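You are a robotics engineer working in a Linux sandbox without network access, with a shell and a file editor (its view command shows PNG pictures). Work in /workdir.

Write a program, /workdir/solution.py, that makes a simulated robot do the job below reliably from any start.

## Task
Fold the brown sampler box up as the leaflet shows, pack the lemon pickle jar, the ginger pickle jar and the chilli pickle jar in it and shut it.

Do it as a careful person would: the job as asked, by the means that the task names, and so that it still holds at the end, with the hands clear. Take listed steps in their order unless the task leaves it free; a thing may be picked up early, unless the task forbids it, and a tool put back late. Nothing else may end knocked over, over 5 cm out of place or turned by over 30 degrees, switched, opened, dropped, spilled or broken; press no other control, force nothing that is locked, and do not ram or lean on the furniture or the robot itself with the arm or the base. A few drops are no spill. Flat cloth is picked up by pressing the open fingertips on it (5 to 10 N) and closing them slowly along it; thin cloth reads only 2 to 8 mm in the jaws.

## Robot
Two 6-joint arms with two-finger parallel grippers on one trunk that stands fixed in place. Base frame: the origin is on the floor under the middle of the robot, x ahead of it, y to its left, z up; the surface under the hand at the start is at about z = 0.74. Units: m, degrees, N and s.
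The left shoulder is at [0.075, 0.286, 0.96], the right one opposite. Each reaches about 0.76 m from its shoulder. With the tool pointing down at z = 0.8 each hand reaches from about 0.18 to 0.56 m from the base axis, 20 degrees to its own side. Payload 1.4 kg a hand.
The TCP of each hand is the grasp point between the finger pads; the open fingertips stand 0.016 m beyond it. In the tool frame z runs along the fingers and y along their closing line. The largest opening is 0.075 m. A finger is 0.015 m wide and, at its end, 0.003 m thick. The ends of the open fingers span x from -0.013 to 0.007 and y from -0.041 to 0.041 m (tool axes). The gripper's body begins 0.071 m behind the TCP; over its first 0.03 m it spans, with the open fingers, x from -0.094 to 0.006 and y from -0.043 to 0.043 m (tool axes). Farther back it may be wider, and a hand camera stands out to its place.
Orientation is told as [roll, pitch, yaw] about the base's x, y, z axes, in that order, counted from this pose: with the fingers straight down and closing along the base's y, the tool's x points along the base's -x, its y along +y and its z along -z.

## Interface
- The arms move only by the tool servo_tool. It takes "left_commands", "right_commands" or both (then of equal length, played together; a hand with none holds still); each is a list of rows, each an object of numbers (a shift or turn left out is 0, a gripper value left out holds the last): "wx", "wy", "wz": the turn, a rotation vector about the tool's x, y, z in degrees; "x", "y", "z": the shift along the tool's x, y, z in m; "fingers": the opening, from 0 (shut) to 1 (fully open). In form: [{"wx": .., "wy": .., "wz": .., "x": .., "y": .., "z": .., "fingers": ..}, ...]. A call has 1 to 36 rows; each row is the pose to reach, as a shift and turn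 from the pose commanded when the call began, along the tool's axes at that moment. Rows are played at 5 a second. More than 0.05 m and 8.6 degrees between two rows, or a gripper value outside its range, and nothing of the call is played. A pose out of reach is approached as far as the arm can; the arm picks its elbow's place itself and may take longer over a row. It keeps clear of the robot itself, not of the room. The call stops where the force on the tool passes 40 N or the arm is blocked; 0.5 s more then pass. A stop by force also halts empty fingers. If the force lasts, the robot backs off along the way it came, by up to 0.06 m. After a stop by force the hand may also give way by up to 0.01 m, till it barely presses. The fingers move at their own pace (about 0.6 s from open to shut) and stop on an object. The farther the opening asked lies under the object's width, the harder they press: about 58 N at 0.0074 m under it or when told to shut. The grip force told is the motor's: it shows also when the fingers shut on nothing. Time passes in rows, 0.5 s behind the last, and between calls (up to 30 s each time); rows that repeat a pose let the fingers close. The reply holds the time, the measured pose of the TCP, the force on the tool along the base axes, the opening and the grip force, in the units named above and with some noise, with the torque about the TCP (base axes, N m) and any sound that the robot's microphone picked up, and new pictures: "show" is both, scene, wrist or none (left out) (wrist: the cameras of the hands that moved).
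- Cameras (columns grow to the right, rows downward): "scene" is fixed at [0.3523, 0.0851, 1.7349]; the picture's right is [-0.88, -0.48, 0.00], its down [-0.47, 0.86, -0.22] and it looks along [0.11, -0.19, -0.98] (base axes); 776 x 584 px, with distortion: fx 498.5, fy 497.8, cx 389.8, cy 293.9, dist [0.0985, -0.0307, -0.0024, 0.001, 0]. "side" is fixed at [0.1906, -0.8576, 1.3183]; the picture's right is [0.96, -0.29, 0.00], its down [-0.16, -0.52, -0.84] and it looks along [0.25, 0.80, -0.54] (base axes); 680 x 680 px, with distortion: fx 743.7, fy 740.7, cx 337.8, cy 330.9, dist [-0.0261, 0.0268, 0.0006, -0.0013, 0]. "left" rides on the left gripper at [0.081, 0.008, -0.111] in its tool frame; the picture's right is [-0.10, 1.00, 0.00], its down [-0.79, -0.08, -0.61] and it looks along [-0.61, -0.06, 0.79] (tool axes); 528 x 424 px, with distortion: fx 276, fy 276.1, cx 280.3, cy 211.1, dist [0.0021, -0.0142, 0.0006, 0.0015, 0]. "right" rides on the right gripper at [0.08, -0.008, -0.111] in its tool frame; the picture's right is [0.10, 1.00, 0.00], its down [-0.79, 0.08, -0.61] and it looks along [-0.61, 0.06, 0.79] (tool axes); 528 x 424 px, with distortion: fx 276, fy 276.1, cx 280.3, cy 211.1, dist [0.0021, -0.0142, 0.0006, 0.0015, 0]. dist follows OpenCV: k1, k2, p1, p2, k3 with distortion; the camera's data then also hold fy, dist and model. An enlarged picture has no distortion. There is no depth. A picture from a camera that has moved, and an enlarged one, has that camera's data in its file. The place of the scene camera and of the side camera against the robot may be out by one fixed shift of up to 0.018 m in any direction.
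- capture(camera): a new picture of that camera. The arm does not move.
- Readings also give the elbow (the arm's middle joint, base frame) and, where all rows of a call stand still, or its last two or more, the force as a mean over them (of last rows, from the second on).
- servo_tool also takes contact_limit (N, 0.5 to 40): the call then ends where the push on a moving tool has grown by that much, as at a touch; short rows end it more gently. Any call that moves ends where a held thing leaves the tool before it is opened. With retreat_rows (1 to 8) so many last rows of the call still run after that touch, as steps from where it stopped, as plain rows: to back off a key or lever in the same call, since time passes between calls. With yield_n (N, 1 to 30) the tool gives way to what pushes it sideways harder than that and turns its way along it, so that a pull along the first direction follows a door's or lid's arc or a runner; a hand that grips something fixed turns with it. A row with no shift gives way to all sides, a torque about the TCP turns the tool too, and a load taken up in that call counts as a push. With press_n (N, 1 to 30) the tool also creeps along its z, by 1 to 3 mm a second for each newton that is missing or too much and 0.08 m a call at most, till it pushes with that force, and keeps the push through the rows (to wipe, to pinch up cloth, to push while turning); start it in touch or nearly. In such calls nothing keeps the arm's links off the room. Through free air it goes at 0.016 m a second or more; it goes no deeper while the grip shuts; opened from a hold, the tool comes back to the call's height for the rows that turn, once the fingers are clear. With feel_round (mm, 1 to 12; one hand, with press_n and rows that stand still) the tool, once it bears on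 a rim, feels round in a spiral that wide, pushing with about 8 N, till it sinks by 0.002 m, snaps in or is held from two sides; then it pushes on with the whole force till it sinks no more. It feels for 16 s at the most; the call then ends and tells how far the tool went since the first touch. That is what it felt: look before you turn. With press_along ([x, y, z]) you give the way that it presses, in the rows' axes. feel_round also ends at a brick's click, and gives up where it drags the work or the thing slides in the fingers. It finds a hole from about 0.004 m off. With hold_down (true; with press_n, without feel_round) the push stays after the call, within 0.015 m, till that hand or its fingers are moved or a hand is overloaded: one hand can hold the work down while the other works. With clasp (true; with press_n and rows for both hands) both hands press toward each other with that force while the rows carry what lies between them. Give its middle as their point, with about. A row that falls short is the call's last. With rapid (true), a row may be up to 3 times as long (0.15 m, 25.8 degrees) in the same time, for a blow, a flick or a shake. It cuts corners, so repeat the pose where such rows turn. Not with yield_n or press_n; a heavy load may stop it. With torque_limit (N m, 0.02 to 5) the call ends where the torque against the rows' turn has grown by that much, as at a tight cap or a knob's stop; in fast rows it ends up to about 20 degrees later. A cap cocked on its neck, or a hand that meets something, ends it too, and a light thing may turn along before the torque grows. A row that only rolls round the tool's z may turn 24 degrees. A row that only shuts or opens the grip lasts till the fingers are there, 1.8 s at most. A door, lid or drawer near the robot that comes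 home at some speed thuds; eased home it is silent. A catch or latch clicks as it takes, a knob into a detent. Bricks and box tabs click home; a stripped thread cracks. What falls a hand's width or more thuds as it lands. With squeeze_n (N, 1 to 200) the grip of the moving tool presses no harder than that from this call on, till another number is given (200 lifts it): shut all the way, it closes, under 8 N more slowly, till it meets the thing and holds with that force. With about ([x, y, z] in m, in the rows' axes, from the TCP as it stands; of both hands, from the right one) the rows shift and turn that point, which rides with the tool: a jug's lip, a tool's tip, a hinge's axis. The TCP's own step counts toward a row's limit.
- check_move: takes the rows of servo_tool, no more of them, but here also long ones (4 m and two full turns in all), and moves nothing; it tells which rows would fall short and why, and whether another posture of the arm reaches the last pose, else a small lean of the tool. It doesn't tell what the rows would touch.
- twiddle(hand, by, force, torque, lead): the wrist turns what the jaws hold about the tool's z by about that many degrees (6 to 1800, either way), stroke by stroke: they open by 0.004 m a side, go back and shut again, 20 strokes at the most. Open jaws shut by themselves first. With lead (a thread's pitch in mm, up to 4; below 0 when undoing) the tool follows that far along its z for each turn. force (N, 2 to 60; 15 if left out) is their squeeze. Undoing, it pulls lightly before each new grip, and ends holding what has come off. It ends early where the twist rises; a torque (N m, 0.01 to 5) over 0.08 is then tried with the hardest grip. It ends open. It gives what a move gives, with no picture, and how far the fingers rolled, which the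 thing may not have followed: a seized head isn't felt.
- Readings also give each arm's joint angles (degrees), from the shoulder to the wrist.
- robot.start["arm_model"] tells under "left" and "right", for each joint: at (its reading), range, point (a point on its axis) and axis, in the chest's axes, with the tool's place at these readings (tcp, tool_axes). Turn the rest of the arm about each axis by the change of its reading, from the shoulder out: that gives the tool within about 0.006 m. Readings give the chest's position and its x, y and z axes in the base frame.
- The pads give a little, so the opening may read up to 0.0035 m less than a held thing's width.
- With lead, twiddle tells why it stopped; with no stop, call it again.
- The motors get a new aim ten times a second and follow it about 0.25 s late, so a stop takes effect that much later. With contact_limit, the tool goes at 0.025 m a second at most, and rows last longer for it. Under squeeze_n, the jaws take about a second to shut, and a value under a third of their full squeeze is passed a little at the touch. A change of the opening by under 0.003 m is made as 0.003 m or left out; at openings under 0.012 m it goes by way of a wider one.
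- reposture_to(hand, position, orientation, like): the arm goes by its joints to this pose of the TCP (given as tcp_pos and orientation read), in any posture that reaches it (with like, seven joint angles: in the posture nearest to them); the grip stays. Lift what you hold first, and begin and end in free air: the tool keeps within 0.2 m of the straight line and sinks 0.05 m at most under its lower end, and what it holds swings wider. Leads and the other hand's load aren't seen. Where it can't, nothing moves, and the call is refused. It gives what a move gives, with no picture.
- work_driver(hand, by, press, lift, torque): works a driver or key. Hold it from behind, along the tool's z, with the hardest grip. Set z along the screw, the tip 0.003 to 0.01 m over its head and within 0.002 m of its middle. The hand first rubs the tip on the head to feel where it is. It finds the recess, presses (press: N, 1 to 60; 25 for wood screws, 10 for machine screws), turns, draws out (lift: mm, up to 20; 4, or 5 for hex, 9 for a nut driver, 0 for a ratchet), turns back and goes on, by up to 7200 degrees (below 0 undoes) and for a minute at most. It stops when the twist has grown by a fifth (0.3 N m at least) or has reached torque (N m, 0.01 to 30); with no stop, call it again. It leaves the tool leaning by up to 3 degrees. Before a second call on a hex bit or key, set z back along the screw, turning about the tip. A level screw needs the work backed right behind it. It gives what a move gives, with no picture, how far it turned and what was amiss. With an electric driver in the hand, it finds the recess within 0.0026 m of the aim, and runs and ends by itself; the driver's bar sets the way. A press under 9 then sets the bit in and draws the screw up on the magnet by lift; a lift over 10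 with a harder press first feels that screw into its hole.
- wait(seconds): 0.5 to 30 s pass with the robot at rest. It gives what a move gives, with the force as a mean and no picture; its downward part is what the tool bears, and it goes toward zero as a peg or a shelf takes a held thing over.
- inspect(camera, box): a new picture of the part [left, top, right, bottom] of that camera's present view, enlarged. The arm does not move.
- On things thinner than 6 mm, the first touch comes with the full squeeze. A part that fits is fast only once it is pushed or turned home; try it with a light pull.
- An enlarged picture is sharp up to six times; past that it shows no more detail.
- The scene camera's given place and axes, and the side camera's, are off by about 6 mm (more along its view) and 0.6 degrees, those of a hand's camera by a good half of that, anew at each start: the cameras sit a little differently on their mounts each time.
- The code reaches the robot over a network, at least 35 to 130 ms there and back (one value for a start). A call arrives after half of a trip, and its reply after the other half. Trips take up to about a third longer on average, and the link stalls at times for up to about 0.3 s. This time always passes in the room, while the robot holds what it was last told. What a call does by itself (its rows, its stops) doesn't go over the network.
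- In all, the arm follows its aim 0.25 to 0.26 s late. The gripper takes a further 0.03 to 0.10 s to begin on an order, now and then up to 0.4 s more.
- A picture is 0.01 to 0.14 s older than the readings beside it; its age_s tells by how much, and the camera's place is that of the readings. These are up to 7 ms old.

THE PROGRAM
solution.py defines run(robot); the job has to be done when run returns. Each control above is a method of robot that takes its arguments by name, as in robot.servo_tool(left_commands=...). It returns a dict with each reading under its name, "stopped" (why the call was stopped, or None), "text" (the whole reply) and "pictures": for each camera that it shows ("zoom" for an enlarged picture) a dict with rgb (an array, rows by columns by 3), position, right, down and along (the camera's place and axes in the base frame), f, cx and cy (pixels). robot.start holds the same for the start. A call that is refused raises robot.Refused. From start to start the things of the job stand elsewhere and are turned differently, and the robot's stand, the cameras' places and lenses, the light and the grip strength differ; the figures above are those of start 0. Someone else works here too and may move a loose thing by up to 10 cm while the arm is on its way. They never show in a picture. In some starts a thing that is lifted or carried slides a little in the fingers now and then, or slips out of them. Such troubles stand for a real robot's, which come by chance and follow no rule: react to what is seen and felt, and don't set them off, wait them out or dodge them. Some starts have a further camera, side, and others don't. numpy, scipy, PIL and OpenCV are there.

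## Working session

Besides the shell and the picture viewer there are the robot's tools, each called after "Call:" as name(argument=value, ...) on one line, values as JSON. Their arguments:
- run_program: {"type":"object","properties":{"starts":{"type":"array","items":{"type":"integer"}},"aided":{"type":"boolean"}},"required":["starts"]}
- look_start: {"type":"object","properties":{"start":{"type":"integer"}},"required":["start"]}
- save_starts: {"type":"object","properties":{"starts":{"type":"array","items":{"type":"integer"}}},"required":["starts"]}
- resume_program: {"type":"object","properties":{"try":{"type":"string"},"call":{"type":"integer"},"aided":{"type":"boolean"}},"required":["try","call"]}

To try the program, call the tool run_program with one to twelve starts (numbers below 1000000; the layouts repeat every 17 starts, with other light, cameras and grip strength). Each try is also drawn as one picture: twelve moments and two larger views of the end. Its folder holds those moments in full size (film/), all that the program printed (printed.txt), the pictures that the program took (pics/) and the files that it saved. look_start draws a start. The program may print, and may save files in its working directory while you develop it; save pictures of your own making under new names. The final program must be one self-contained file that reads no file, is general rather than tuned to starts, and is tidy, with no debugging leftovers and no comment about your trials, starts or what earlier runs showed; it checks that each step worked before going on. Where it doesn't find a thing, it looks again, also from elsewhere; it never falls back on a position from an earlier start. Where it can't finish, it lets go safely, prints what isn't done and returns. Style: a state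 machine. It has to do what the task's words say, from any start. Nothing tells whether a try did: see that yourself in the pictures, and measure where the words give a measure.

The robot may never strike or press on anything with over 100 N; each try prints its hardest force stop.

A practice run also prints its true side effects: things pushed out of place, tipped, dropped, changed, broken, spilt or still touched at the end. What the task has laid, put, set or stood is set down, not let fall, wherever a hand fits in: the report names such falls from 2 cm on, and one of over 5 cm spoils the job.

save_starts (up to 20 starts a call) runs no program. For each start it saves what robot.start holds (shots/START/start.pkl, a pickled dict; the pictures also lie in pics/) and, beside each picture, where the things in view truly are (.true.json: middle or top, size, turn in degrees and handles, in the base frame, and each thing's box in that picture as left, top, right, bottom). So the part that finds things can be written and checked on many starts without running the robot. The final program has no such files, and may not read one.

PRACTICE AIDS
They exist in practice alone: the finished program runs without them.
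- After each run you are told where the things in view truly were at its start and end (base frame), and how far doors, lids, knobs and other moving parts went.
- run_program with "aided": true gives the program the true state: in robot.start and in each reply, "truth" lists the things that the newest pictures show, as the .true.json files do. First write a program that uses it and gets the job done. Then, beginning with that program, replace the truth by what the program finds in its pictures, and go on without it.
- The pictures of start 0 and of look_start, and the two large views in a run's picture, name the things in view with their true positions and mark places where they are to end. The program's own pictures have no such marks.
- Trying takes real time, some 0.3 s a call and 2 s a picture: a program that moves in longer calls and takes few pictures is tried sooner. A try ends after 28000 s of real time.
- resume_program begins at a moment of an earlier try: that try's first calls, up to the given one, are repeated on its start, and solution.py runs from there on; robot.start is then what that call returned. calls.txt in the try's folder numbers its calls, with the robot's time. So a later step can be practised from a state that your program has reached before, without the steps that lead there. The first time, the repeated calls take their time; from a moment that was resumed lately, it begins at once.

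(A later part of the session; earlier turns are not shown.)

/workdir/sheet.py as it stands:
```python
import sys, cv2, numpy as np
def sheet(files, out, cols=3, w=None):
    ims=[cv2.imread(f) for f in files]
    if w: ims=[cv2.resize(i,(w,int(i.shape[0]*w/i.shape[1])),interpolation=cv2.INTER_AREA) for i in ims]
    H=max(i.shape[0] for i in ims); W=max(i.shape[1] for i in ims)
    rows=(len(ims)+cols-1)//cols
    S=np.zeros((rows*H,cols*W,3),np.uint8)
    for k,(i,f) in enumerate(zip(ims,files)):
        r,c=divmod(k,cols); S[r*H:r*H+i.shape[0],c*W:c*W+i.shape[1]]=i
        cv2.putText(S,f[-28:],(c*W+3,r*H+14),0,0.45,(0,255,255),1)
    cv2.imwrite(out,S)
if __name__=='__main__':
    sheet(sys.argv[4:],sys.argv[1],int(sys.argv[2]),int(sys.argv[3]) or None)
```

View /workdir/v/a.png

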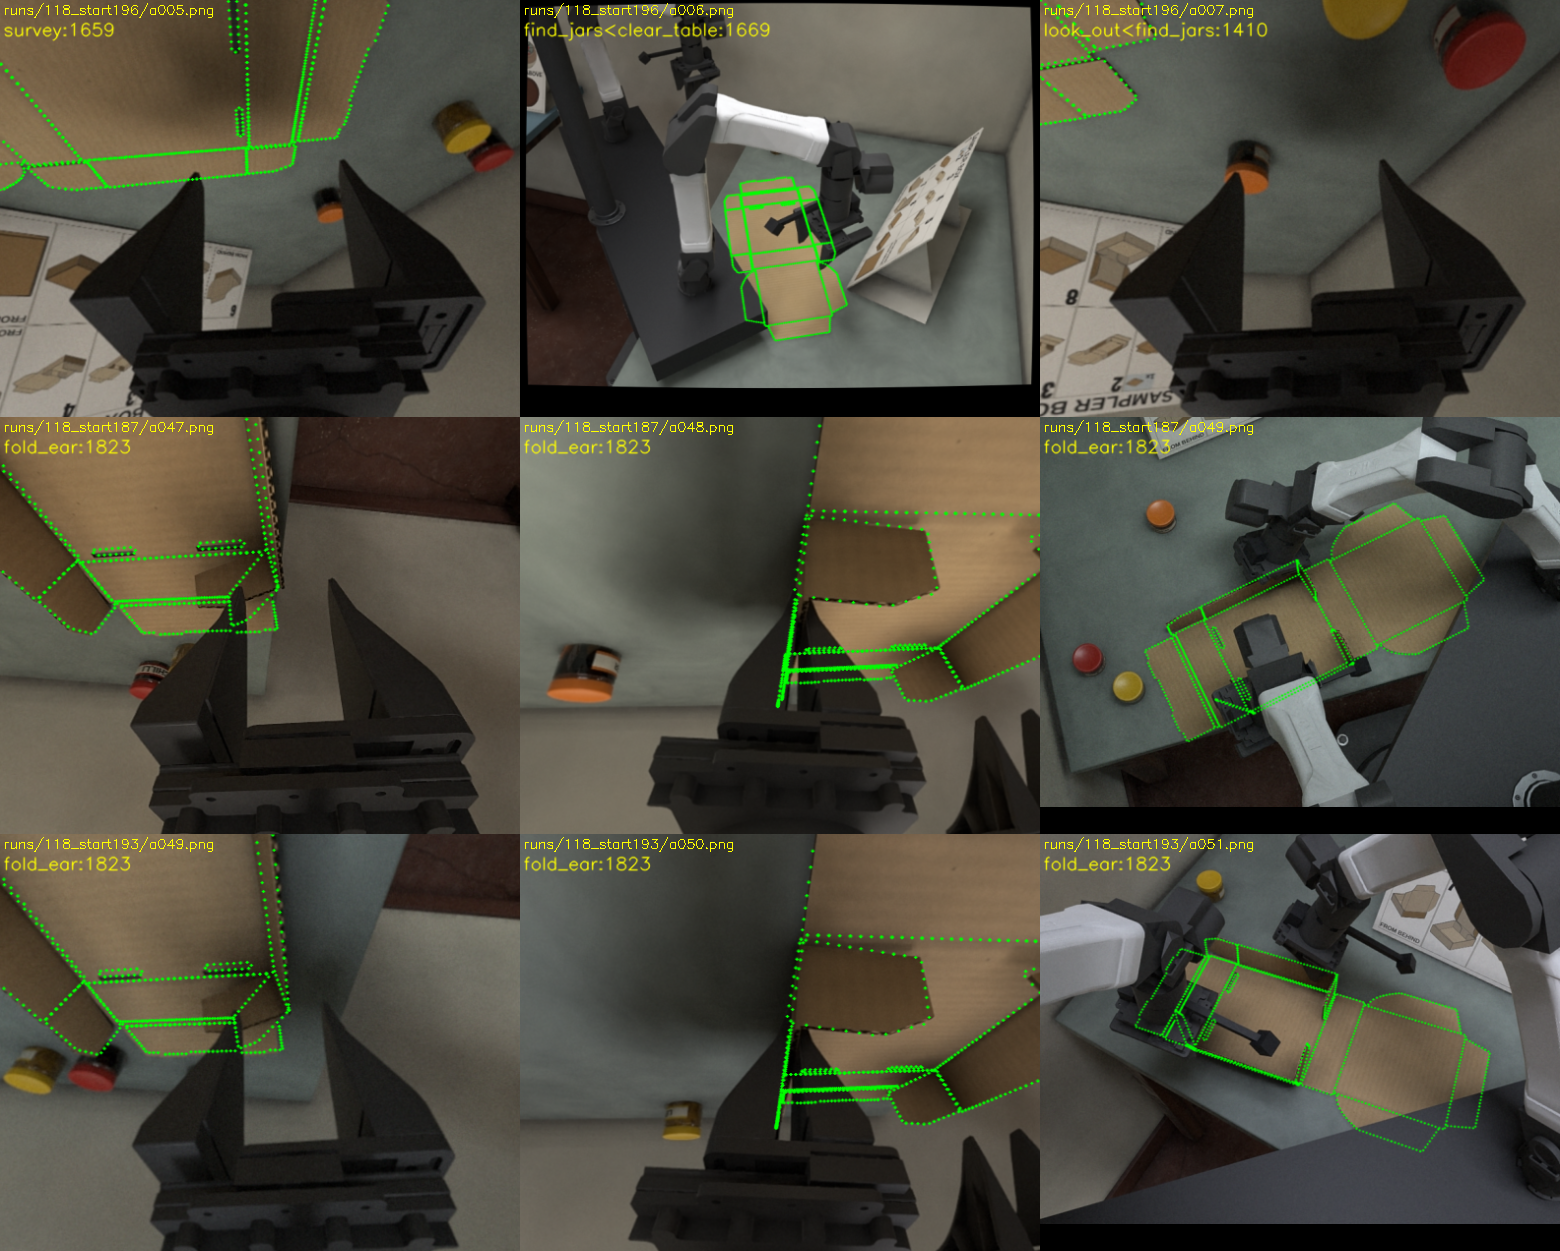

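```bash
cd /workdir && df -h . | tail -1; sed -n 128,147p runs/118_start187/calls.txt | awk '{printf "%s:%s ", $1,$4}'; ls runs/118_start187/pics/1[2-4]*.png | xargs -n1 basename | tr '\n' ' '; echo; awk '/== front_ears call 127/,/== roll/' runs/118_start187/log.txt | cut -c1-170; awk '/== front_ears call 132/,/== roll/' runs/118_start193/log.txt | cut -c1-170; grep -h "\[NFea" runs/11[5678]*/log.txt | cut -c1-120
```

```text
/dev/vda        252G  7.8G   74G  10% /
128:servo_tool 129:servo_tool 130:capture 131:servo_tool 132:servo_tool 133:servo_tool 134:inspect 135:capture 136:servo_tool 137:servo_tool 138:servo_tool 139:capture 140:servo_tool 141:capture 142:capture 143:inspect 144:inspect 145:capture 146:capture 147:servo_tool 120_right.png 124_right.png 127_zoom.png 128_right.png 133_right.png 134_zoom.png 137_left.png 142_right.png 146_left.png 147_right.png 148_zoom.png 
== front_ears call 127 t325 cpu68
  a44 SR carry<front_ears:1811 0:23.5/0.71 Fwa=70-4 box(384 -46 56 t0)
  a46 L approach<fold_ear:1820 0:1.8/0.66 15:2.3/0.69 Fwa=84+0
  a47 LRS fold_ear:1823 0:12.9/0.74 [NFea 45] Fwa=84-5 FBea=90-2 Nwa=73+4 NFea=81-36 err(1 3 -0.3)
TROUBLE the near front ear does not stay in [('front_ears', 1813), ('fold_ear', 1823)]
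  a50-52 
front_ears: the near front ear does not stay in
== recover call 146 t350 cpu79
  a53 S look_round:2277 0:23.0/0.84 FBea=90-6 Nwa=73-4 NFea=81-26
  a54 LS look_round:2283 0:22.4/0.80 NBea=90-7
== clear_table call 163 t408 cpu100
== front_ears call 164 t408 cpu101
  a60 L approach<fold_ear:1820 0:5.0/0.77 Fwa=84-1 Nwa=73-0
  a61 LRS fold_ear:1823 0:18.5/0.71 [NFea 84] Fwa=84-4 Nwa=70-1 NFea=84-0
  a65 LRS fold_ear:1823 0:25.3/0.80 [FFea 90] FFea=90+1
== roll_front call 183 t452 cpu113
== front_ears call 132 t334 cpu73
  a46 SR carry<front_ears:1811 0:23.1/0.66 15:23.0/0.66 Fwa=70-3 FBea=90+0 box(390 -43 55 t0) err(1 -0 -0.4)
  a48 L approach<fold_ear:1820 0:1.7/0.61 15:2.2/0.63 Fwa=84-1
  a49 LRS fold_ear:1823 0:19.7/0.74 [NFea 46] Fwa=84-5 Nwa=73+1 NFea=80-33 err(-2 -1 0.7)
TROUBLE the near front ear does not stay in [('front_ears', 1813), ('fold_ear', 1823)]
  a52-54 
front_ears: the near front ear does not stay in
== recover call 151 t360 cpu83
  a55 S look_round:2277 0:21.1/0.80 FBea=90+3 NFea=80-29
  a56 LS look_round:2283 0:26.0/0.78 FBea=90-3
  a58 RS look_round:2283 0:19.8/0.74 NBea=91-87
== clear_table call 170 t418 cpu105
== back_ears call 171 t418 cpu106
  a61 R approach<take_far_wall:1313 0:9.0/0.68 Fwa=84-2
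  a62 SR carry<place_tray:1805 0:23.8/0.75 Fwa=82-3 box(403 -52 54 t0)
  a64 L approach<hold_down:1283 0:4.3/0.71 err(1 -0 0.6)
  a65 R approach<fold_ear:1820 0:2.9/0.62 15:3.0/0.62 Nwa=73-1
  a66 LRS fold_ear:1823 0:14.6/0.67 [NBea 96] FBea=90+1 Nwa=75-3 NFea=79-26 NBea=95+1
== front_ears call 192 t461 cpu115
  a70 SR carry<front_ears:1811 0:25.3/0.78 box(390 -41 54 t0)
  a72 L approach<fold_ear:1820 0:5.2/0.74 Fwa=84+1 Nwa=75+0
  a73 LRS fold_ear:1823 0:22.6/0.79 [NFea 82] Fwa=84-3 FBea=90-3 Nwa=73+1 NFea=84-2
  a77 LRS fold_ear:1823 0:28.3/0.75 [FFea 90] FFea=90+0
== roll_front call 216 t510 cpu128
  a45 LRS fold_ear:1654 0:19.6/0.77 [NFea 84] Fwa=84-4 FBea=90-3 Nwa=74-1 NFea=82+3
  a58 LRS fold_ear:1654 0:25.1/0.73 [NFea 80] Fwa=84-8 FBea=90-3 Nwa=73-1 NFea=80+0
  a55 LRS fold_ear:1654 0:20.1/0.74 [NFea 85] Fwa=84-3 FBea=90-3 Nwa=73-1 NFea=82+2
  a50 LRS fold_ear:1654 0:17.3/0.70 [NFea 85] Fwa=84-3 FBea=90-4 NFea=83+2
  a57 LRS fold_ear:1654 0:15.9/0.67 [NFea 84] Fwa=84-2 NFea=82+2
  a48 LRS fold_ear:1654 0:17.4/0.73 [NFea 73] Fwa=84-4 FBea=90-1 Nwa=72+0 NFea=78-5
  a53 LRS fold_ear:1654 0:25.5/0.68 [NFea 83] Fwa=84-4 FBea=90-1 Nwa=73-2 NFea=81+2
  a56 LRS fold_ear:1790 0:25.6/0.72 [NFea 82] NFea=81+1
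  a41 LRS fold_ear:1790 0:24.3/0.70 [NFea 81] Fwa=84-2 NFea=80+1
  a47 LRS fold_ear:1790 0:22.3/0.71 [NFea 78] Fwa=84-1 NFea=82-4
  a48 LRS fold_ear:1790 0:22.6/0.67 [NFea 80] NFea=80+0
  a52 LRS fold_ear:1790 0:22.7/0.72 [NFea 82] FBea=90+0 NFea=80+2
  a54 LRS fold_ear:1790 0:27.3/0.67 [NFea 82] FBea=91-1 NFea=81+0
  a47 LRS fold_ear:1823 0:12.9/0.74 [NFea 45] Fwa=84-5 FBea=90-2 Nwa=73+4 NFea=81-36 err(1 3 -0.3)
  a61 LRS fold_ear:1823 0:18.5/0.71 [NFea 84] Fwa=84-4 Nwa=70-1 NFea=84-0
  a43 LRS fold_ear:1823 0:20.6/0.77 [NFea 82] Fwa=84-3 FBea=90-2 Nwa=74-1 NFea=80+2
  a55 LRS fold_ear:1823 0:29.2/0.70 [NFea 82] Nwa=73-2 NFea=81+1
  a49 LRS fold_ear:1823 0:19.7/0.74 [NFea 46] Fwa=84-5 Nwa=73+1 NFea=80-33 err(-2 -1 0.7)
  a73 LRS fold_ear:1823 0:22.6/0.79 [NFea 82] Fwa=84-3 FBea=90-3 Nwa=73+1 NFea=84-2
  a48 LRS fold_ear:1823 0:16.5/0.74 [NFea 78] FBea=90-4 Nwa=74-1 NFea=79-1
  a52 LRS fold_ear:1823 0:21.3/0.77 [NFea 81] Fwa=84-6 FBea=90-4 Nwa=74-2 NFea=80+1
```

```bash
cd /workdir && python3 sheet.py v/a.png 3 520 runs/118_start187/a0{46,60,61}.png runs/118_start193/a0{48,58,59}.png; grep -h "L approach<fold_ear" runs/11[578]*/log.txt | cut -c1-100
```

```text
  a44 L approach<fold_ear:1651 0:4.7/0.68 Fwa=84-0
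  a57 L approach<fold_ear:1651 0:1.0/0.60 15:1.0/0.61 Fwa=84-0
  a54 L approach<fold_ear:1651 0:4.7/0.68 Fwa=84+1
  a49 L approach<fold_ear:1651 0:1.1/0.59 15:1.9/0.74 Fwa=84+0
  a56 L approach<fold_ear:1651 0:5.1/0.69 Fwa=84+1
  a60 L approach<fold_ear:1651 0:2.7/0.66 15:3.0/0.68
  a47 L approach<fold_ear:1651 0:4.5/0.68 Fwa=84+0
  a52 L approach<fold_ear:1651 0:7.3/0.80 Fwa=84-0
  a55 L approach<fold_ear:1787 0:3.7/0.66 Fwa=84+0 err(1 -4 0.8)
  a40 L approach<fold_ear:1787 0:5.1/0.71 Fwa=84+1
  a46 L approach<fold_ear:1787 0:6.3/0.75 Fwa=84+2
  a47 L approach<fold_ear:1787 0:7.2/0.79 Fwa=84+2
  a51 L approach<fold_ear:1787 0:2.8/0.71 Fwa=84-1
  a51 L approach<fold_ear:1787 0:4.8/0.67 Fwa=84-0
  a53 L approach<fold_ear:1787 0:7.3/0.79 Fwa=84+1
  a57 L approach<fold_ear:1787 0:4.7/0.74 Fwa=84-2
  a46 L approach<fold_ear:1820 0:1.8/0.66 15:2.3/0.69 Fwa=84+0
  a60 L approach<fold_ear:1820 0:5.0/0.77 Fwa=84-1 Nwa=73-0
  a42 L approach<fold_ear:1820 0:4.4/0.67 Fwa=84+2
  a54 L approach<fold_ear:1820 0:6.0/0.73 Fwa=84+1
  a58 L approach<fold_ear:1820 0:6.8/0.87 Fwa=84-2
  a48 L approach<fold_ear:1820 0:1.7/0.61 15:2.2/0.63 Fwa=84-1
  a72 L approach<fold_ear:1820 0:5.2/0.74 Fwa=84+1 Nwa=75+0
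  a47 L approach<fold_ear:1820 0:5.2/0.78 Fwa=84-1
  a51 L approach<fold_ear:1820 0:5.2/0.73 Fwa=84-1
```

View /workdir/v/a.png

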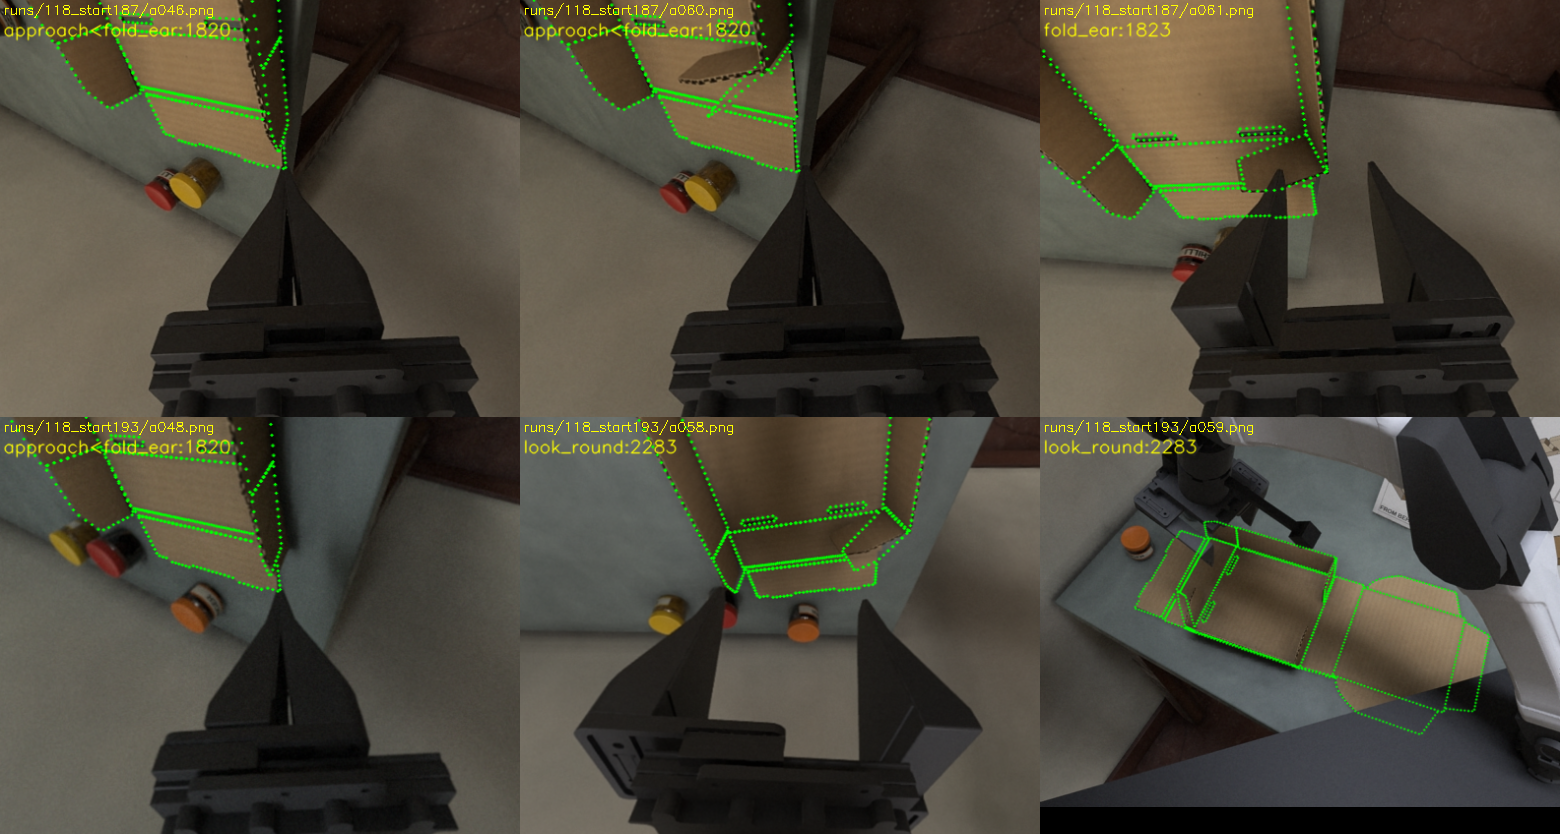

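```bash
cd /workdir && awk '/== claw_wall call 31/,/== back_ears/' runs/118_start203/log.txt | grep -v "look_round\|^==.*side_walls" | cut -c1-150 | head -60; grep "claw_wall\|pinch_wall" runs/118_start203/trace.txt | grep -v travel | cut -c1-110 | sed -n 1,24p; echo; grep "pinch_wall\|^[0-9]* pinch<" runs/118_start191/trace.txt | cut -c1-110 | head -5
```

```text
== claw_wall call 31 t69 cpu18
  a14 R claw_wall:1759 0:6.3/0.75 [Fwa 22] Fwa=25-3 box(341 -40 51 t0)
== claw_wall call 41 t92 cpu21
  a16 R claw_wall:1759 0:7.1/0.75 [Fwa 41] Fwa=44-2 box(344 -44 51 t0)
== claw_wall call 50 t110 cpu23
== pinch_wall call 52 t113 cpu24
   ! pinch_wall:1766 stopped in row 7 (right hand): the held thing left the tool
TROUBLE the far wall is not in the jaws [('pinch_wall', 1767), ('pinch', 1275)]
  a18-20  Fwa=75-33 box(340 -40 52 t0) err(7 -1 -1.1)
pinch_wall: the far wall is not in the jaws
== recover call 60 t121 cpu24
== clear_table call 74 t150 cpu28
== claw_wall call 75 t150 cpu30
== pinch_wall call 77 t156 cpu30
   ! pinch_wall:1766 stopped in row 7 (right hand): the held thing left the tool
TROUBLE the far wall is not in the jaws [('pinch_wall', 1767), ('pinch', 1275)]
  a28-30  Fwa=76-33 box(320 -29 54 t0) err(7 -2 -1.5)
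pinch_wall: the far wall is not in the jaws
== recover call 85 t165 cpu31
== clear_table call 99 t194 cpu35
== claw_wall call 100 t194 cpu36
== pinch_wall call 102 t201 cpu37
   ! pinch_wall:1766 stopped in row 7 (right hand): the held thing left the tool
  a38 R pinch_wall:1770 0:5.1/0.73 Fwa=86-2
  a39 SR carry<pinch_wall:1771 0:20.0/0.68 box(387 -118 46 t0)
== bend_wall call 110 t212 cpu39
  a41 RS bend_wall:1786 0:22.4/0.67 [Fwa 82] Fwa=86-5 FFea=-8+8 FBea=-8+9 box(403 -123 46 t0)
  a44 SR carry<place_tray:1805 0:18.4/0.64 15:18.4/0.64 Fwa=81-3 box(392 -123 46 t0) err(4 0 -0.4)
== claw_wall call 124 t251 cpu44
  a48 R claw_wall:1759 0:4.9/0.75 [Nwa 24] Nwa=21+3
== claw_wall call 134 t277 cpu48
  a50 R claw_wall:1759 0:5.2/0.73 [Nwa 37] Nwa=38-1
== claw_wall call 143 t301 cpu51
== pinch_wall call 145 t303 cpu51
   ! pinch_wall:1765 right hand OOR: row 2 (row 2: the arm would meet the robot's body; short by 0.016 m and 1.0 degrees)
TROUBLE a pose is out of reach [('pinch_wall', 1765), ('go', 1164)]
  a52-54 
pinch_wall: a pose is out of reach
== recover call 149 t305 cpu52
== clear_table call 164 t335 cpu57
== claw_wall call 165 t335 cpu58
  a62 R claw_wall:1759 0:5.9/0.76 [Nwa 51] Nwa=54-4 box(387 -121 46 t0)
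== claw_wall call 174 t360 cpu62
== pinch_wall call 176 t362 cpu62
   ! pinch_wall:1765 right hand OOR: row 1 (row 1: the arm would meet the robot's body; short by 0.003 m and 1.0 degrees)
  a64 R pinch_wall:1770 0:0.6/0.54 15:0.0/0.00 Fwa=81-0 Nwa=65+11 box(402 -135 46 t0) err(-2 3 -1.6)
  a65 SR carry<pinch_wall:1771 0:4.0/0.56 15:2.9/0.61 fro=2-2 Nwa=84-5 box(389 -48 56 t3) err(7 -1 0.3)
== bend_wall call 183 t372 cpu67
  a67 RS bend_wall:1786 0:10.5/0.70 [Nwa 80] fro=0-0 box(384 -36 55 t0)
== back_ears call 188 t397 cpu70
35 claw_wall:1747 r tip[   0. -103.   -1.] F[-5.  3.  6.] |8| w74.9 g0
36 claw_wall:1750 r tip[   0. -104.   -4.] F[ 4. -1. 19.] |19| w50.2 g1
37 claw_wall:1752 r tip[   0. -104.   -4.] F[ 4. -3. 19.] |20| w50.2 g2
38 claw_wall:1754 r tip[   0. -105.   -4.] F[ 1. -1. 18.] |18| w41.9 g12
39 claw_wall:1756 r tip[  0. -95.  18.] F[-1.  8. 28.] |29| w41.3 g24
40 claw_wall:1757 r tip[  -0. -104.   41.] F[ 6. -1. -2.] |6| w73.8 g0
44 claw_wall:1747 r tip[   0. -103.   -1.] F[-2. -0.  5.] |5| w73.8 g0
45 claw_wall:1750 r tip[  -1. -102.   -3.] F[-1. -0. 14.] |14| w49.1 g1
46 claw_wall:1752 r tip[  -1. -102.   -3.] F[-0. -0. 14.] |15| w49.1 g1
47 claw_wall:1754 r tip[  -1. -102.   -2.] F[ 4. -4. 16.] |17| w39.3 g15
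48 claw_wall:1756 r tip[ -0. -92.  16.] F[ 0.  8. 23.] |24| w37.7 g23
49 claw_wall:1757 r tip[   0. -105.   44.] F[ 2.  0. -0.] |2| w73.8 g0
53 pinch_wall:1765 r tip[   1. -102.    6.] F[-1. -1.  2.] |2| w54.9 g0
55 pinch_wall:1766 r tip[ -1. -82.  22.] F[ 1. -2.  8.] |8| w7.5 g5
56 pinch<pinch_wall:1767 r tip[ -0. -81.  21.] F[ 0. -1. 10.] |10| w7.5 g7
57 pinch<pinch_wall:1767 r tip[ -0. -81.  21.] F[-0. -1.  8.] |8| w7.5 g7
78 pinch_wall:1765 r tip[   2. -102.    6.] F[ 1. -1.  1.] |2| w54.9 g0
80 pinch_wall:1766 r tip[  0. -81.  22.] F[-1. -2.  9.] |9| w7.5 g6
81 pinch<pinch_wall:1767 r tip[  0. -80.  20.] F[ 2. -1.  9.] |9| w7.3 g5
82 pinch<pinch_wall:1767 r tip[  0. -80.  20.] F[ 0. -0.  9.] |9| w7.3 g5
103 pinch_wall:1765 r tip[  -1. -101.    6.] F[-3. -0.  1.] |3| w55.1 g0
105 pinch_wall:1766 r tip[  1. -82.  20.] F[ 2. -1.  0.] |2| w7.8 g3
106 pinch<pinch_wall:1767 r tip[  0. -80.  19.] F[ 2. -2.  3.] |4| w2.3 g36
108 carry<pinch_wall:1771 r tip[ -47. -208.   19.] F[-3.  2.  3.] |5| w2.3 g36

25 pinch<grip_jar:1480 l tip[282. -66.  13.] F[0. 1. 1.] |2| w42.8 g56
35 pinch<grip_jar:1480 l tip[281.  37.  13.] F[-0.  2.  2.] |2| w42.8 g56
73 pinch_wall:1765 r tip[ 24. 101.   7.] F[-1.  1.  1.] |2| w55.4 g0
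74 pinch_wall:1766 r tip[25. 82. 20.] F[ 2.  0. -0.] |2| w7.4 g2
75 pinch<pinch_wall:1767 r tip[24. 81. 19.] F[-1.  1.  1.] |2| w2.2 g41
```

```bash
cd /workdir && python3 sheet.py v/a.png 3 520 runs/118_start203/a0{15,17,20,27,30,76}.png
```

```text
(no output)
```

View /workdir/v/a.png

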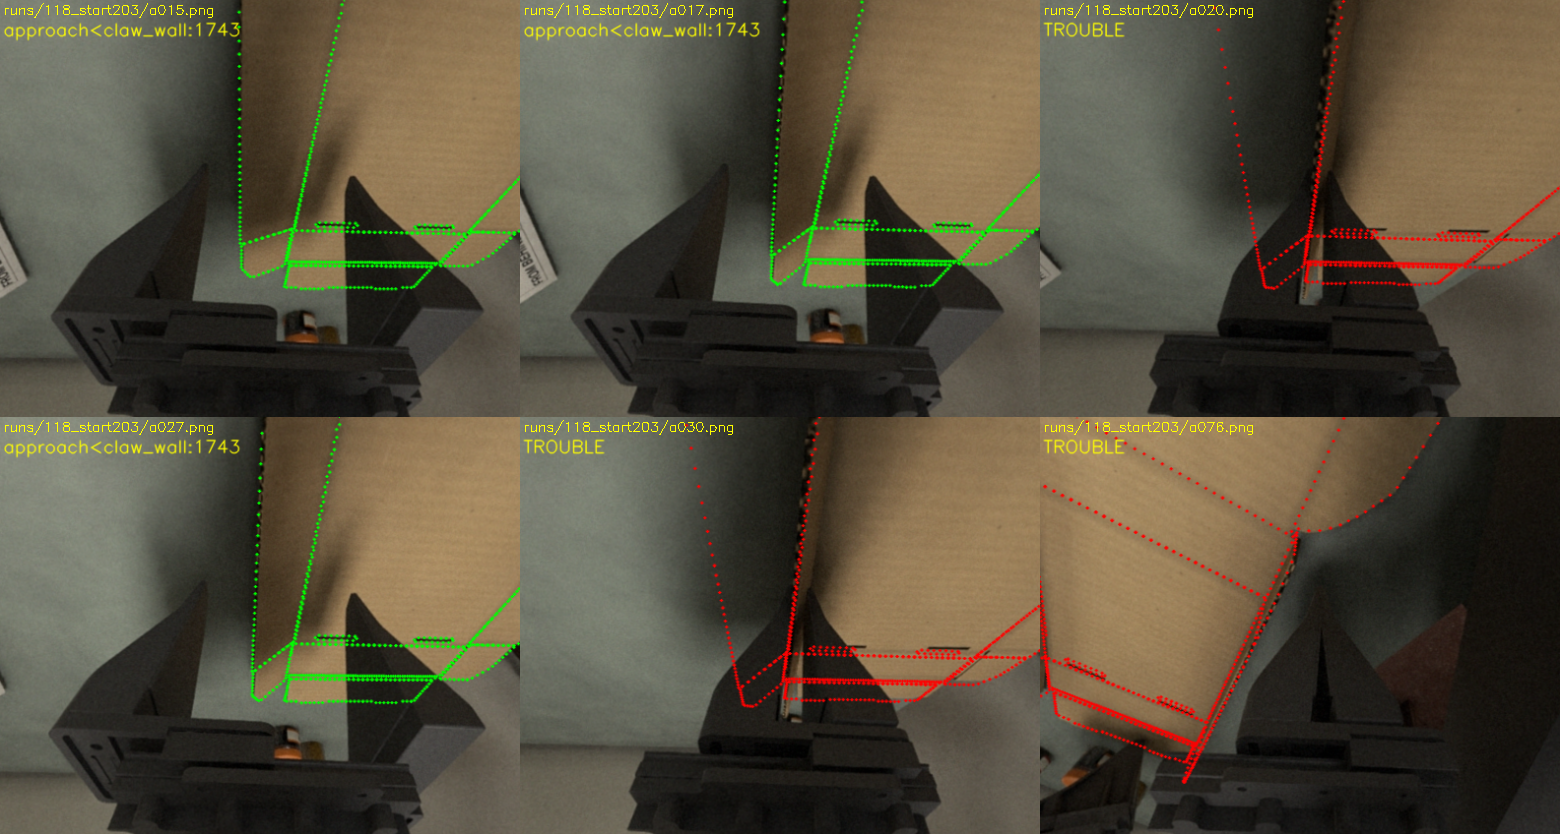

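```bash
cd /workdir && sed -n '52,58p;77,83p;102,107p' runs/118_start203/calls.txt | tr '\n' ';'; echo; grep -h "^[0-9]* pinch<" runs/1[01]*/trace.txt | awk '{g=substr($NF,2)+0; if (g<30) print}' | cut -c1-110 | head -20; grep -c "" runs/118_start203/printed.txt; head -20 runs/118_start203/printed.txt | cut -c1-250; grep -h "^[0-9]* pinch<pinch_wall" runs/11[578]*/trace.txt | sed 's/.*tip//' | awk '{printf "%s;", $0}' | sed 's/  */ /g' | cut -c1-2500
```

```text
52 112.7 s capture;53 114.5 s servo_tool;54 117.0 s servo_tool;55 118.3 s servo_tool;56 119.8 s servo_tool;57 120.7 s servo_tool;58 120.8 s inspect;77 156.4 s capture;78 158.5 s servo_tool;79 161.2 s servo_tool;80 162.5 s servo_tool;81 164.0 s servo_tool;82 164.9 s servo_tool;83 165.1 s inspect;102 201.0 s capture;103 202.7 s servo_tool;104 204.6 s servo_tool;105 205.9 s servo_tool;106 207.3 s servo_tool;107 207.5 s capture;
49 pinch<bend_wall:1458 r tip[-1. 80. 17.] F[1. 1. 2.] |2| w3.2 g7
50 pinch<bend_wall:1458 r tip[-1. 80. 17.] F[2. 1. 1.] |3| w3.2 g8
48 pinch<pinch_wall:1479 r tip[ -1. -81.  18.] F[ 2. -1.  2.] |3| w3.2 g8
49 pinch<pinch_wall:1479 r tip[ -1. -81.  18.] F[ 1. -1.  3.] |3| w3.2 g8
327 pinch<pick:1378 l tip[ 141. -210.  -11.] F[ 2. 11.  9.] |15| w67.9 g0
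86 pinch<pinch_wall:1586 r tip[-52.  77.  31.] F[-5.  2. 27.] |28| w3.8 g19
87 pinch<pinch_wall:1586 r tip[-52.  77.  31.] F[-4.  1. 28.] |28| w3.8 g19
43 pinch<pinch_wall:1734 r tip[ -0. -82.  15.] F[ 2. -1.  1.] |3| w2.5 g24
44 pinch<pinch_wall:1734 r tip[ -0. -82.  15.] F[ 2. -2.  0.] |2| w2.5 g24
56 pinch<pinch_wall:1767 r tip[ -0. -81.  21.] F[ 0. -1. 10.] |10| w7.5 g7
57 pinch<pinch_wall:1767 r tip[ -0. -81.  21.] F[-0. -1.  8.] |8| w7.5 g7
81 pinch<pinch_wall:1767 r tip[  0. -80.  20.] F[ 2. -1.  9.] |9| w7.3 g5
82 pinch<pinch_wall:1767 r tip[  0. -80.  20.] F[ 0. -0.  9.] |9| w7.3 g5
0
[-25. -81. 17.] F[ 1. -1. -1.] |1| w2.1 g60;[-49. 81. 17.] F[0. 1. 3.] |3| w2.3 g38;[ -1. -81. 18.] F[ 1. -1. 1.] |2| w2.2 g39;[-52. 87. 31.] F[-1. 4. 20.] |21| w8.4 g55;[-50. 79. 19.] F[-2. 2. 7.] |7| w2.3 g31;[ -1. -80. 17.] F[ 1. -2. -0.] |2| w2.1 g50;[-49. 81. 17.] F[1. 0. 3.] |3| w2.1 g58;[ -1. -79. 17.] F[ 2. -3. 1.] |3| w2.2 g41;[-51. 82. 17.] F[-1. 0. 1.] |2| w2.2 g31;[-51. -80. 17.] F[-1. 1. 0.] |1| w2.2 g38;[-51. 82. 18.] F[-2. 0. 1.] |3| w2.2 g40;[-26. -81. 17.] F[-1. -0. 1.] |2| w2.0 g54;[-49. 80. 18.] F[-2. 1. 1.] |2| w2.0 g54;[ -0. -80. 18.] F[ 2. -2. 3.] |4| w2.0 g53;[-50. 81. 17.] F[-1. 0. 1.] |1| w2.4 g36;[ -2. -84. 10.] F[ 3. -2. 4.] |5| w2.0 g51;[ -0. -81. 18.] F[ 2. -2. -0.] |2| w2.1 g41;[-50. 81. 19.] F[-1. 1. 3.] |3| w2.1 g58;[ -0. -82. 15.] F[ 2. -1. 1.] |3| w2.5 g24;[ -0. -82. 15.] F[ 2. -2. 0.] |2| w2.5 g24;[-50. 80. 17.] F[-2. 1. 2.] |3| w2.2 g36;[ -0. -80. 19.] F[-0. -1. 7.] |7| w2.2 g53;[-51. 80. 16.] F[ 1. 0. -0.] |1| w2.2 g40;[-26. -80. 16.] F[ 3. -2. -1.] |3| w2.1 g54;[50. 81. 17.] F[-0. -0. 2.] |2| w2.1 g37;[ 0. -81. 18.] F[ 1. -2. 1.] |3| w2.1 g48;[-49. 81. 18.] F[-3. 0. 4.] |5| w2.1 g54;[ 0. -80. 16.] F[ 2. -3. 1.] |4| w2.2 g33;[-49. 80. 18.] F[3.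 1. 1.] |3| w2.2 g55;[ -2. -82. 13.] F[ 2. -1. 2.] |3| w2.2 g31;[-48. 76. 11.] F[-2. 1. 2.] |3| w2.1 g51;[ -1. -79. 17.] F[ 1. -2. -0.] |3| w2.3 g32;[-50. 81. 18.] F[1. 1. 1.] |2| w2.3 g36;[-51. -78. 17.] F[ 1. -4. 0.] |4| w2.1 g37;[-49. 80. 19.] F[-1. 1. 2.] |3| w2.4 g30;[-49. 80. 19.] F[-1. 1. 2.] |3| w2.4 g30;[24. 81. 19.] F[-1. 1. 1.] |2| w2.2 g41;[-51. -81. 17.] F[ 0. -2. -1.] |2| w2.3 g36;[ -1. -81. 19.] F[ 0. -3. 3.] |4| w2.4 g37;[-49. 80. 19.] F[1. 1. 9.] |9| w2.4 g41;[-25. -80. 19.] F[-0. -0. 3.] |3| w2.1 g58;[-49. 80. 19.] F[-2. 1. 4.] |5| w2.3 g36;[-50. 81. 18.] F[-0. 1. 1.] |1| w2.2 g55;[-25. -81. 18.] F[ 1. -2. 1.] |2| w2.2 g38;[ -0. -81. 21.] F[ 0. -1. 10.] |10| w7.5 g7;[ -0. -81. 21.] F[-0. -1. 8.] |8| w7.5 g7;[ 0. -80. 20.] F[ 2. -1. 9.] |9| w7.3 g5;[ 0. -80. 20.] F[ 0. -0. 9.] |9| w7.3 g5;[ 0. -80. 19.] F[ 2. -2. 3.] |4| w2.3 g36;[-51. 81. 39.] F[-2. 0. 12.] |13| w4.2 g50;
```

```bash
cd /workdir && cat mc.py | cut -c1-260; cat src/dry.py | cut -c1-220; grep -h "OOR" runs/1[01]*/log.txt | sed 's/:[0-9]* / /; s/row [0-9]*//g; s/short by.*//; s/rows [0-9, to]*//' | sort | uniq -c | sort -rn | cut -c1-170 | head -20
```

```text
# records the aims of each step in the box frame, and rates places by Monte Carlo over arm errors
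exec(open('/workdir/off2.py').read())
import inspect as _i
def require(c,p): pass
REC=[]
def move(s,ways,*a,**k):
    st=_i.stack(0); fr=[f for f in st if hasattr(Job,f.function) and not hasattr(Hands,f.function)][0]
    for h,aims in ways.items():
        a=job.arms[h]; A=[]; w=a.width
        for x in aims:
            if x.opening is not None: w=max(x.opening,2)
            if x.tip is not None: A.append(x._replace(opening=w))
        a.grip=30; a.width=w
        if not A: continue
        if not any(f.function=='rest' for f in st): REC.append((fr.function,h,A))
        park(h,A[-1]._replace(opening=None))
    s.heard='click'
Rig.move=move; Rig.wait=lambda s,t:None
Hands.travel=lambda s,h,goal: s.go(h,[goal])
Hands.locate=lambda s,*a,**k:None; Hands.carry=lambda s,*a,**k:None; Hands.measure=lambda s,c,a,*k:(tr.expect(c,a[0],1),a[0])[1]
def record(f,place,pinching=(),**ang):
    tr.x[20:80]=0
    for n in NAMES[1:]: tr.expect(n,0,1)
    mk(place,**ang); job.done=set(); job.pinching=set(pinching); REC.clear()
    for h in HANDS: park(h)
    f(); return place,[(n,h,A[::max(1,len(A)//6)]+A[-1:]) for n,h,A in REC]
def rate(rec,place,n=12,jit=(6,6,1.5),hands=HANDS,verbose=False):
    p0,R=rec; rng=np.random.default_rng(1); out=collections.defaultdict(list); A0=lying(*p0); G=collections.defaultdict(lambda:99); worst={}
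    for i in range(n):
        tr.x[26:80]=rng.normal(size=54)*.8*(i>0); tr.x[47:53]=tr.x[74:80]=0; pl=np.add(place,rng.normal(size=3)*jit*(.001,.001,1)*(i>0)); B=lying(*pl); T=B.axes@A0.axes.T; m=collections.defaultdict(lambda:99)
        for name,h,A in R:
            if h not in hands: continue
            arm=job.arms[h]; q=None; Q=[]
            for a in A:
                a=Aim(B.point(A0.local(a.tip)),T@a.R,a.opening,None if a.force is None else T@a.force,None if a.at is None else B.point(A0.local(a.at)))
                q2,mg,(t,RR)=arm.solve(a,q); mg=max(-15,mg); q=q2 if mg>-15 else None; Q.append(q2); k=name[:9]+h[0]
                if mg<m[k]: m[k]=mg
                if i==0 and mg<worst.get(k,(99,))[0]: worst[k]=mg,np.degrees(q2)
                if i==0: G['body']=min(G['body'],body(a))
            if i==0:
                C,r=arm.balls(np.array(Q),max(a.opening for a in A)); x,y,z=C.transpose(2,0,1)
                G['wall']=min(G['wall'],(((.77-x-y)*.71-r).min()*1000)); G['leaf']=min(G['leaf'],(np.maximum((0.71+z-TABLE-x+y)*.58,(x+y-.6)*.71)-r).min()*1000)
        for k,v in m.items(): out[k].append(v)
    print(place,' '.join('%s %.0f/%.0f'%(k,v[0],np.sort(v)[1]) for k,v in out.items() if np.sort(v)[1]<8 or verbose),'|',' '.join('%s%.0f'%kv for kv in G.items() if kv[1]<25))
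    if verbose: [print('   ',k,v) for k,v in worst.items() if np.sort(out[k])[1]<8]
WALLS=dict(near_wall=76,far_wall=76); EARS=dict(WALLS,near_back_ear=92,far_back_ear=92,near_front_ear=80,far_front_ear=80)
TRAY=dict(EARS,near_wall=90,far_wall=90,near_front_ear=90,far_front_ear=90,front=90,top=80,inner=100)
exec(sys.argv[1])
# offline dry run: perfect robot that teleports; reports joint margins and gaps per move
exec(open('/workdir/off2.py').read())
import inspect as _i
OFF=sum(open('/workdir/src/'+f).read().count('\n')+2 for f in ('m0_geo.py','m1_box.py','m2_see.py','m3_rig.py','m4_hands.py'))
def require(c,p): pass
def move(s,ways,**k):
    fr=[f for f in _i.stack() if hasattr(Job,f.function) and not hasattr(Hands,f.function)][0]
    for h,aims in ways.items():
        a=job.arms[h]; A=[x for x in aims if x.tip is not None]
        for x in aims:
            if x.opening is not None: a.width=max(x.opening,2)
        a.grip=30
        if not A: continue
        r=chk(h,[A[0]._replace(opening=a.width if A[0].opening is None else A[0].opening)]+A[1:]); park(h,A[-1]._replace(opening=None))
        if r[0]<6 or min(v for k,v in r[1].items() if k not in('card','table'))<12: print('  %s:%d %s %s'%(fr.function,fr.lineno-OFF,h[0],brief(r)))
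    s.heard='click'
Rig.move=move; Rig.wait=lambda s,t:None
Hands.travel=lambda s,h,goal,carrying=None: s.go(h,[goal])
Hands.see_jars=lambda s,c:set(LIDS); Hands.look=lambda s,c:True; Hands.search=lambda s,h:None
def dry(first,last,place,**ang):
    for n in NAMES[1:]: tr.expect(n,0,1)
    mk(place,**ang); job.done=set(); job.pinching=set(); st=getattr(job,first)
    for h in HANDS: park(h)
    while st:
        n=st.__name__; st=st()
        if n==last: break
WALLS=dict(near_wall=76,far_wall=76); EARS=dict(WALLS,near_back_ear=92,far_back_ear=92,near_front_ear=80,far_front_ear=80)
TRAY=dict(EARS,near_wall=90,far_wall=90,near_front_ear=90,far_front_ear=90,front=90,top=80,inner=100)
exec(sys.argv[1])
      5    ! get_under_front left hand OOR:  (: the arm would meet the robot's body; 
      4    ! pinch_wall right hand OOR:  (: the arm would meet the robot's body; 
      2    ! travel<approach right hand OOR:  (: the arm would meet the robot's body; 
      2    ! travel<approach left hand OOR:  (: the arm would meet the robot's body; 
      1    ! travel<approach left hand OOR:  (: the arm would meet the other arm; 
      1    ! set_down<shift_jar left hand OOR:  (: the arm can't take that pose from this posture; 
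      1    ! free_hand right hand OOR:  (: the arm would meet the robot's body; 
      1    ! free_hand right hand OOR:  (: the arm would meet the other arm; 
      1    ! free_hand right hand OOR:  (: joint 4 at its end (1 is at the shoulder); 
      1    ! free_hand left hand OOR:  (: joint 6 at its end (1 is at the shoulder); 
      1    ! fold_ear right hand OOR:  (: the arm would meet the robot's body; 
```

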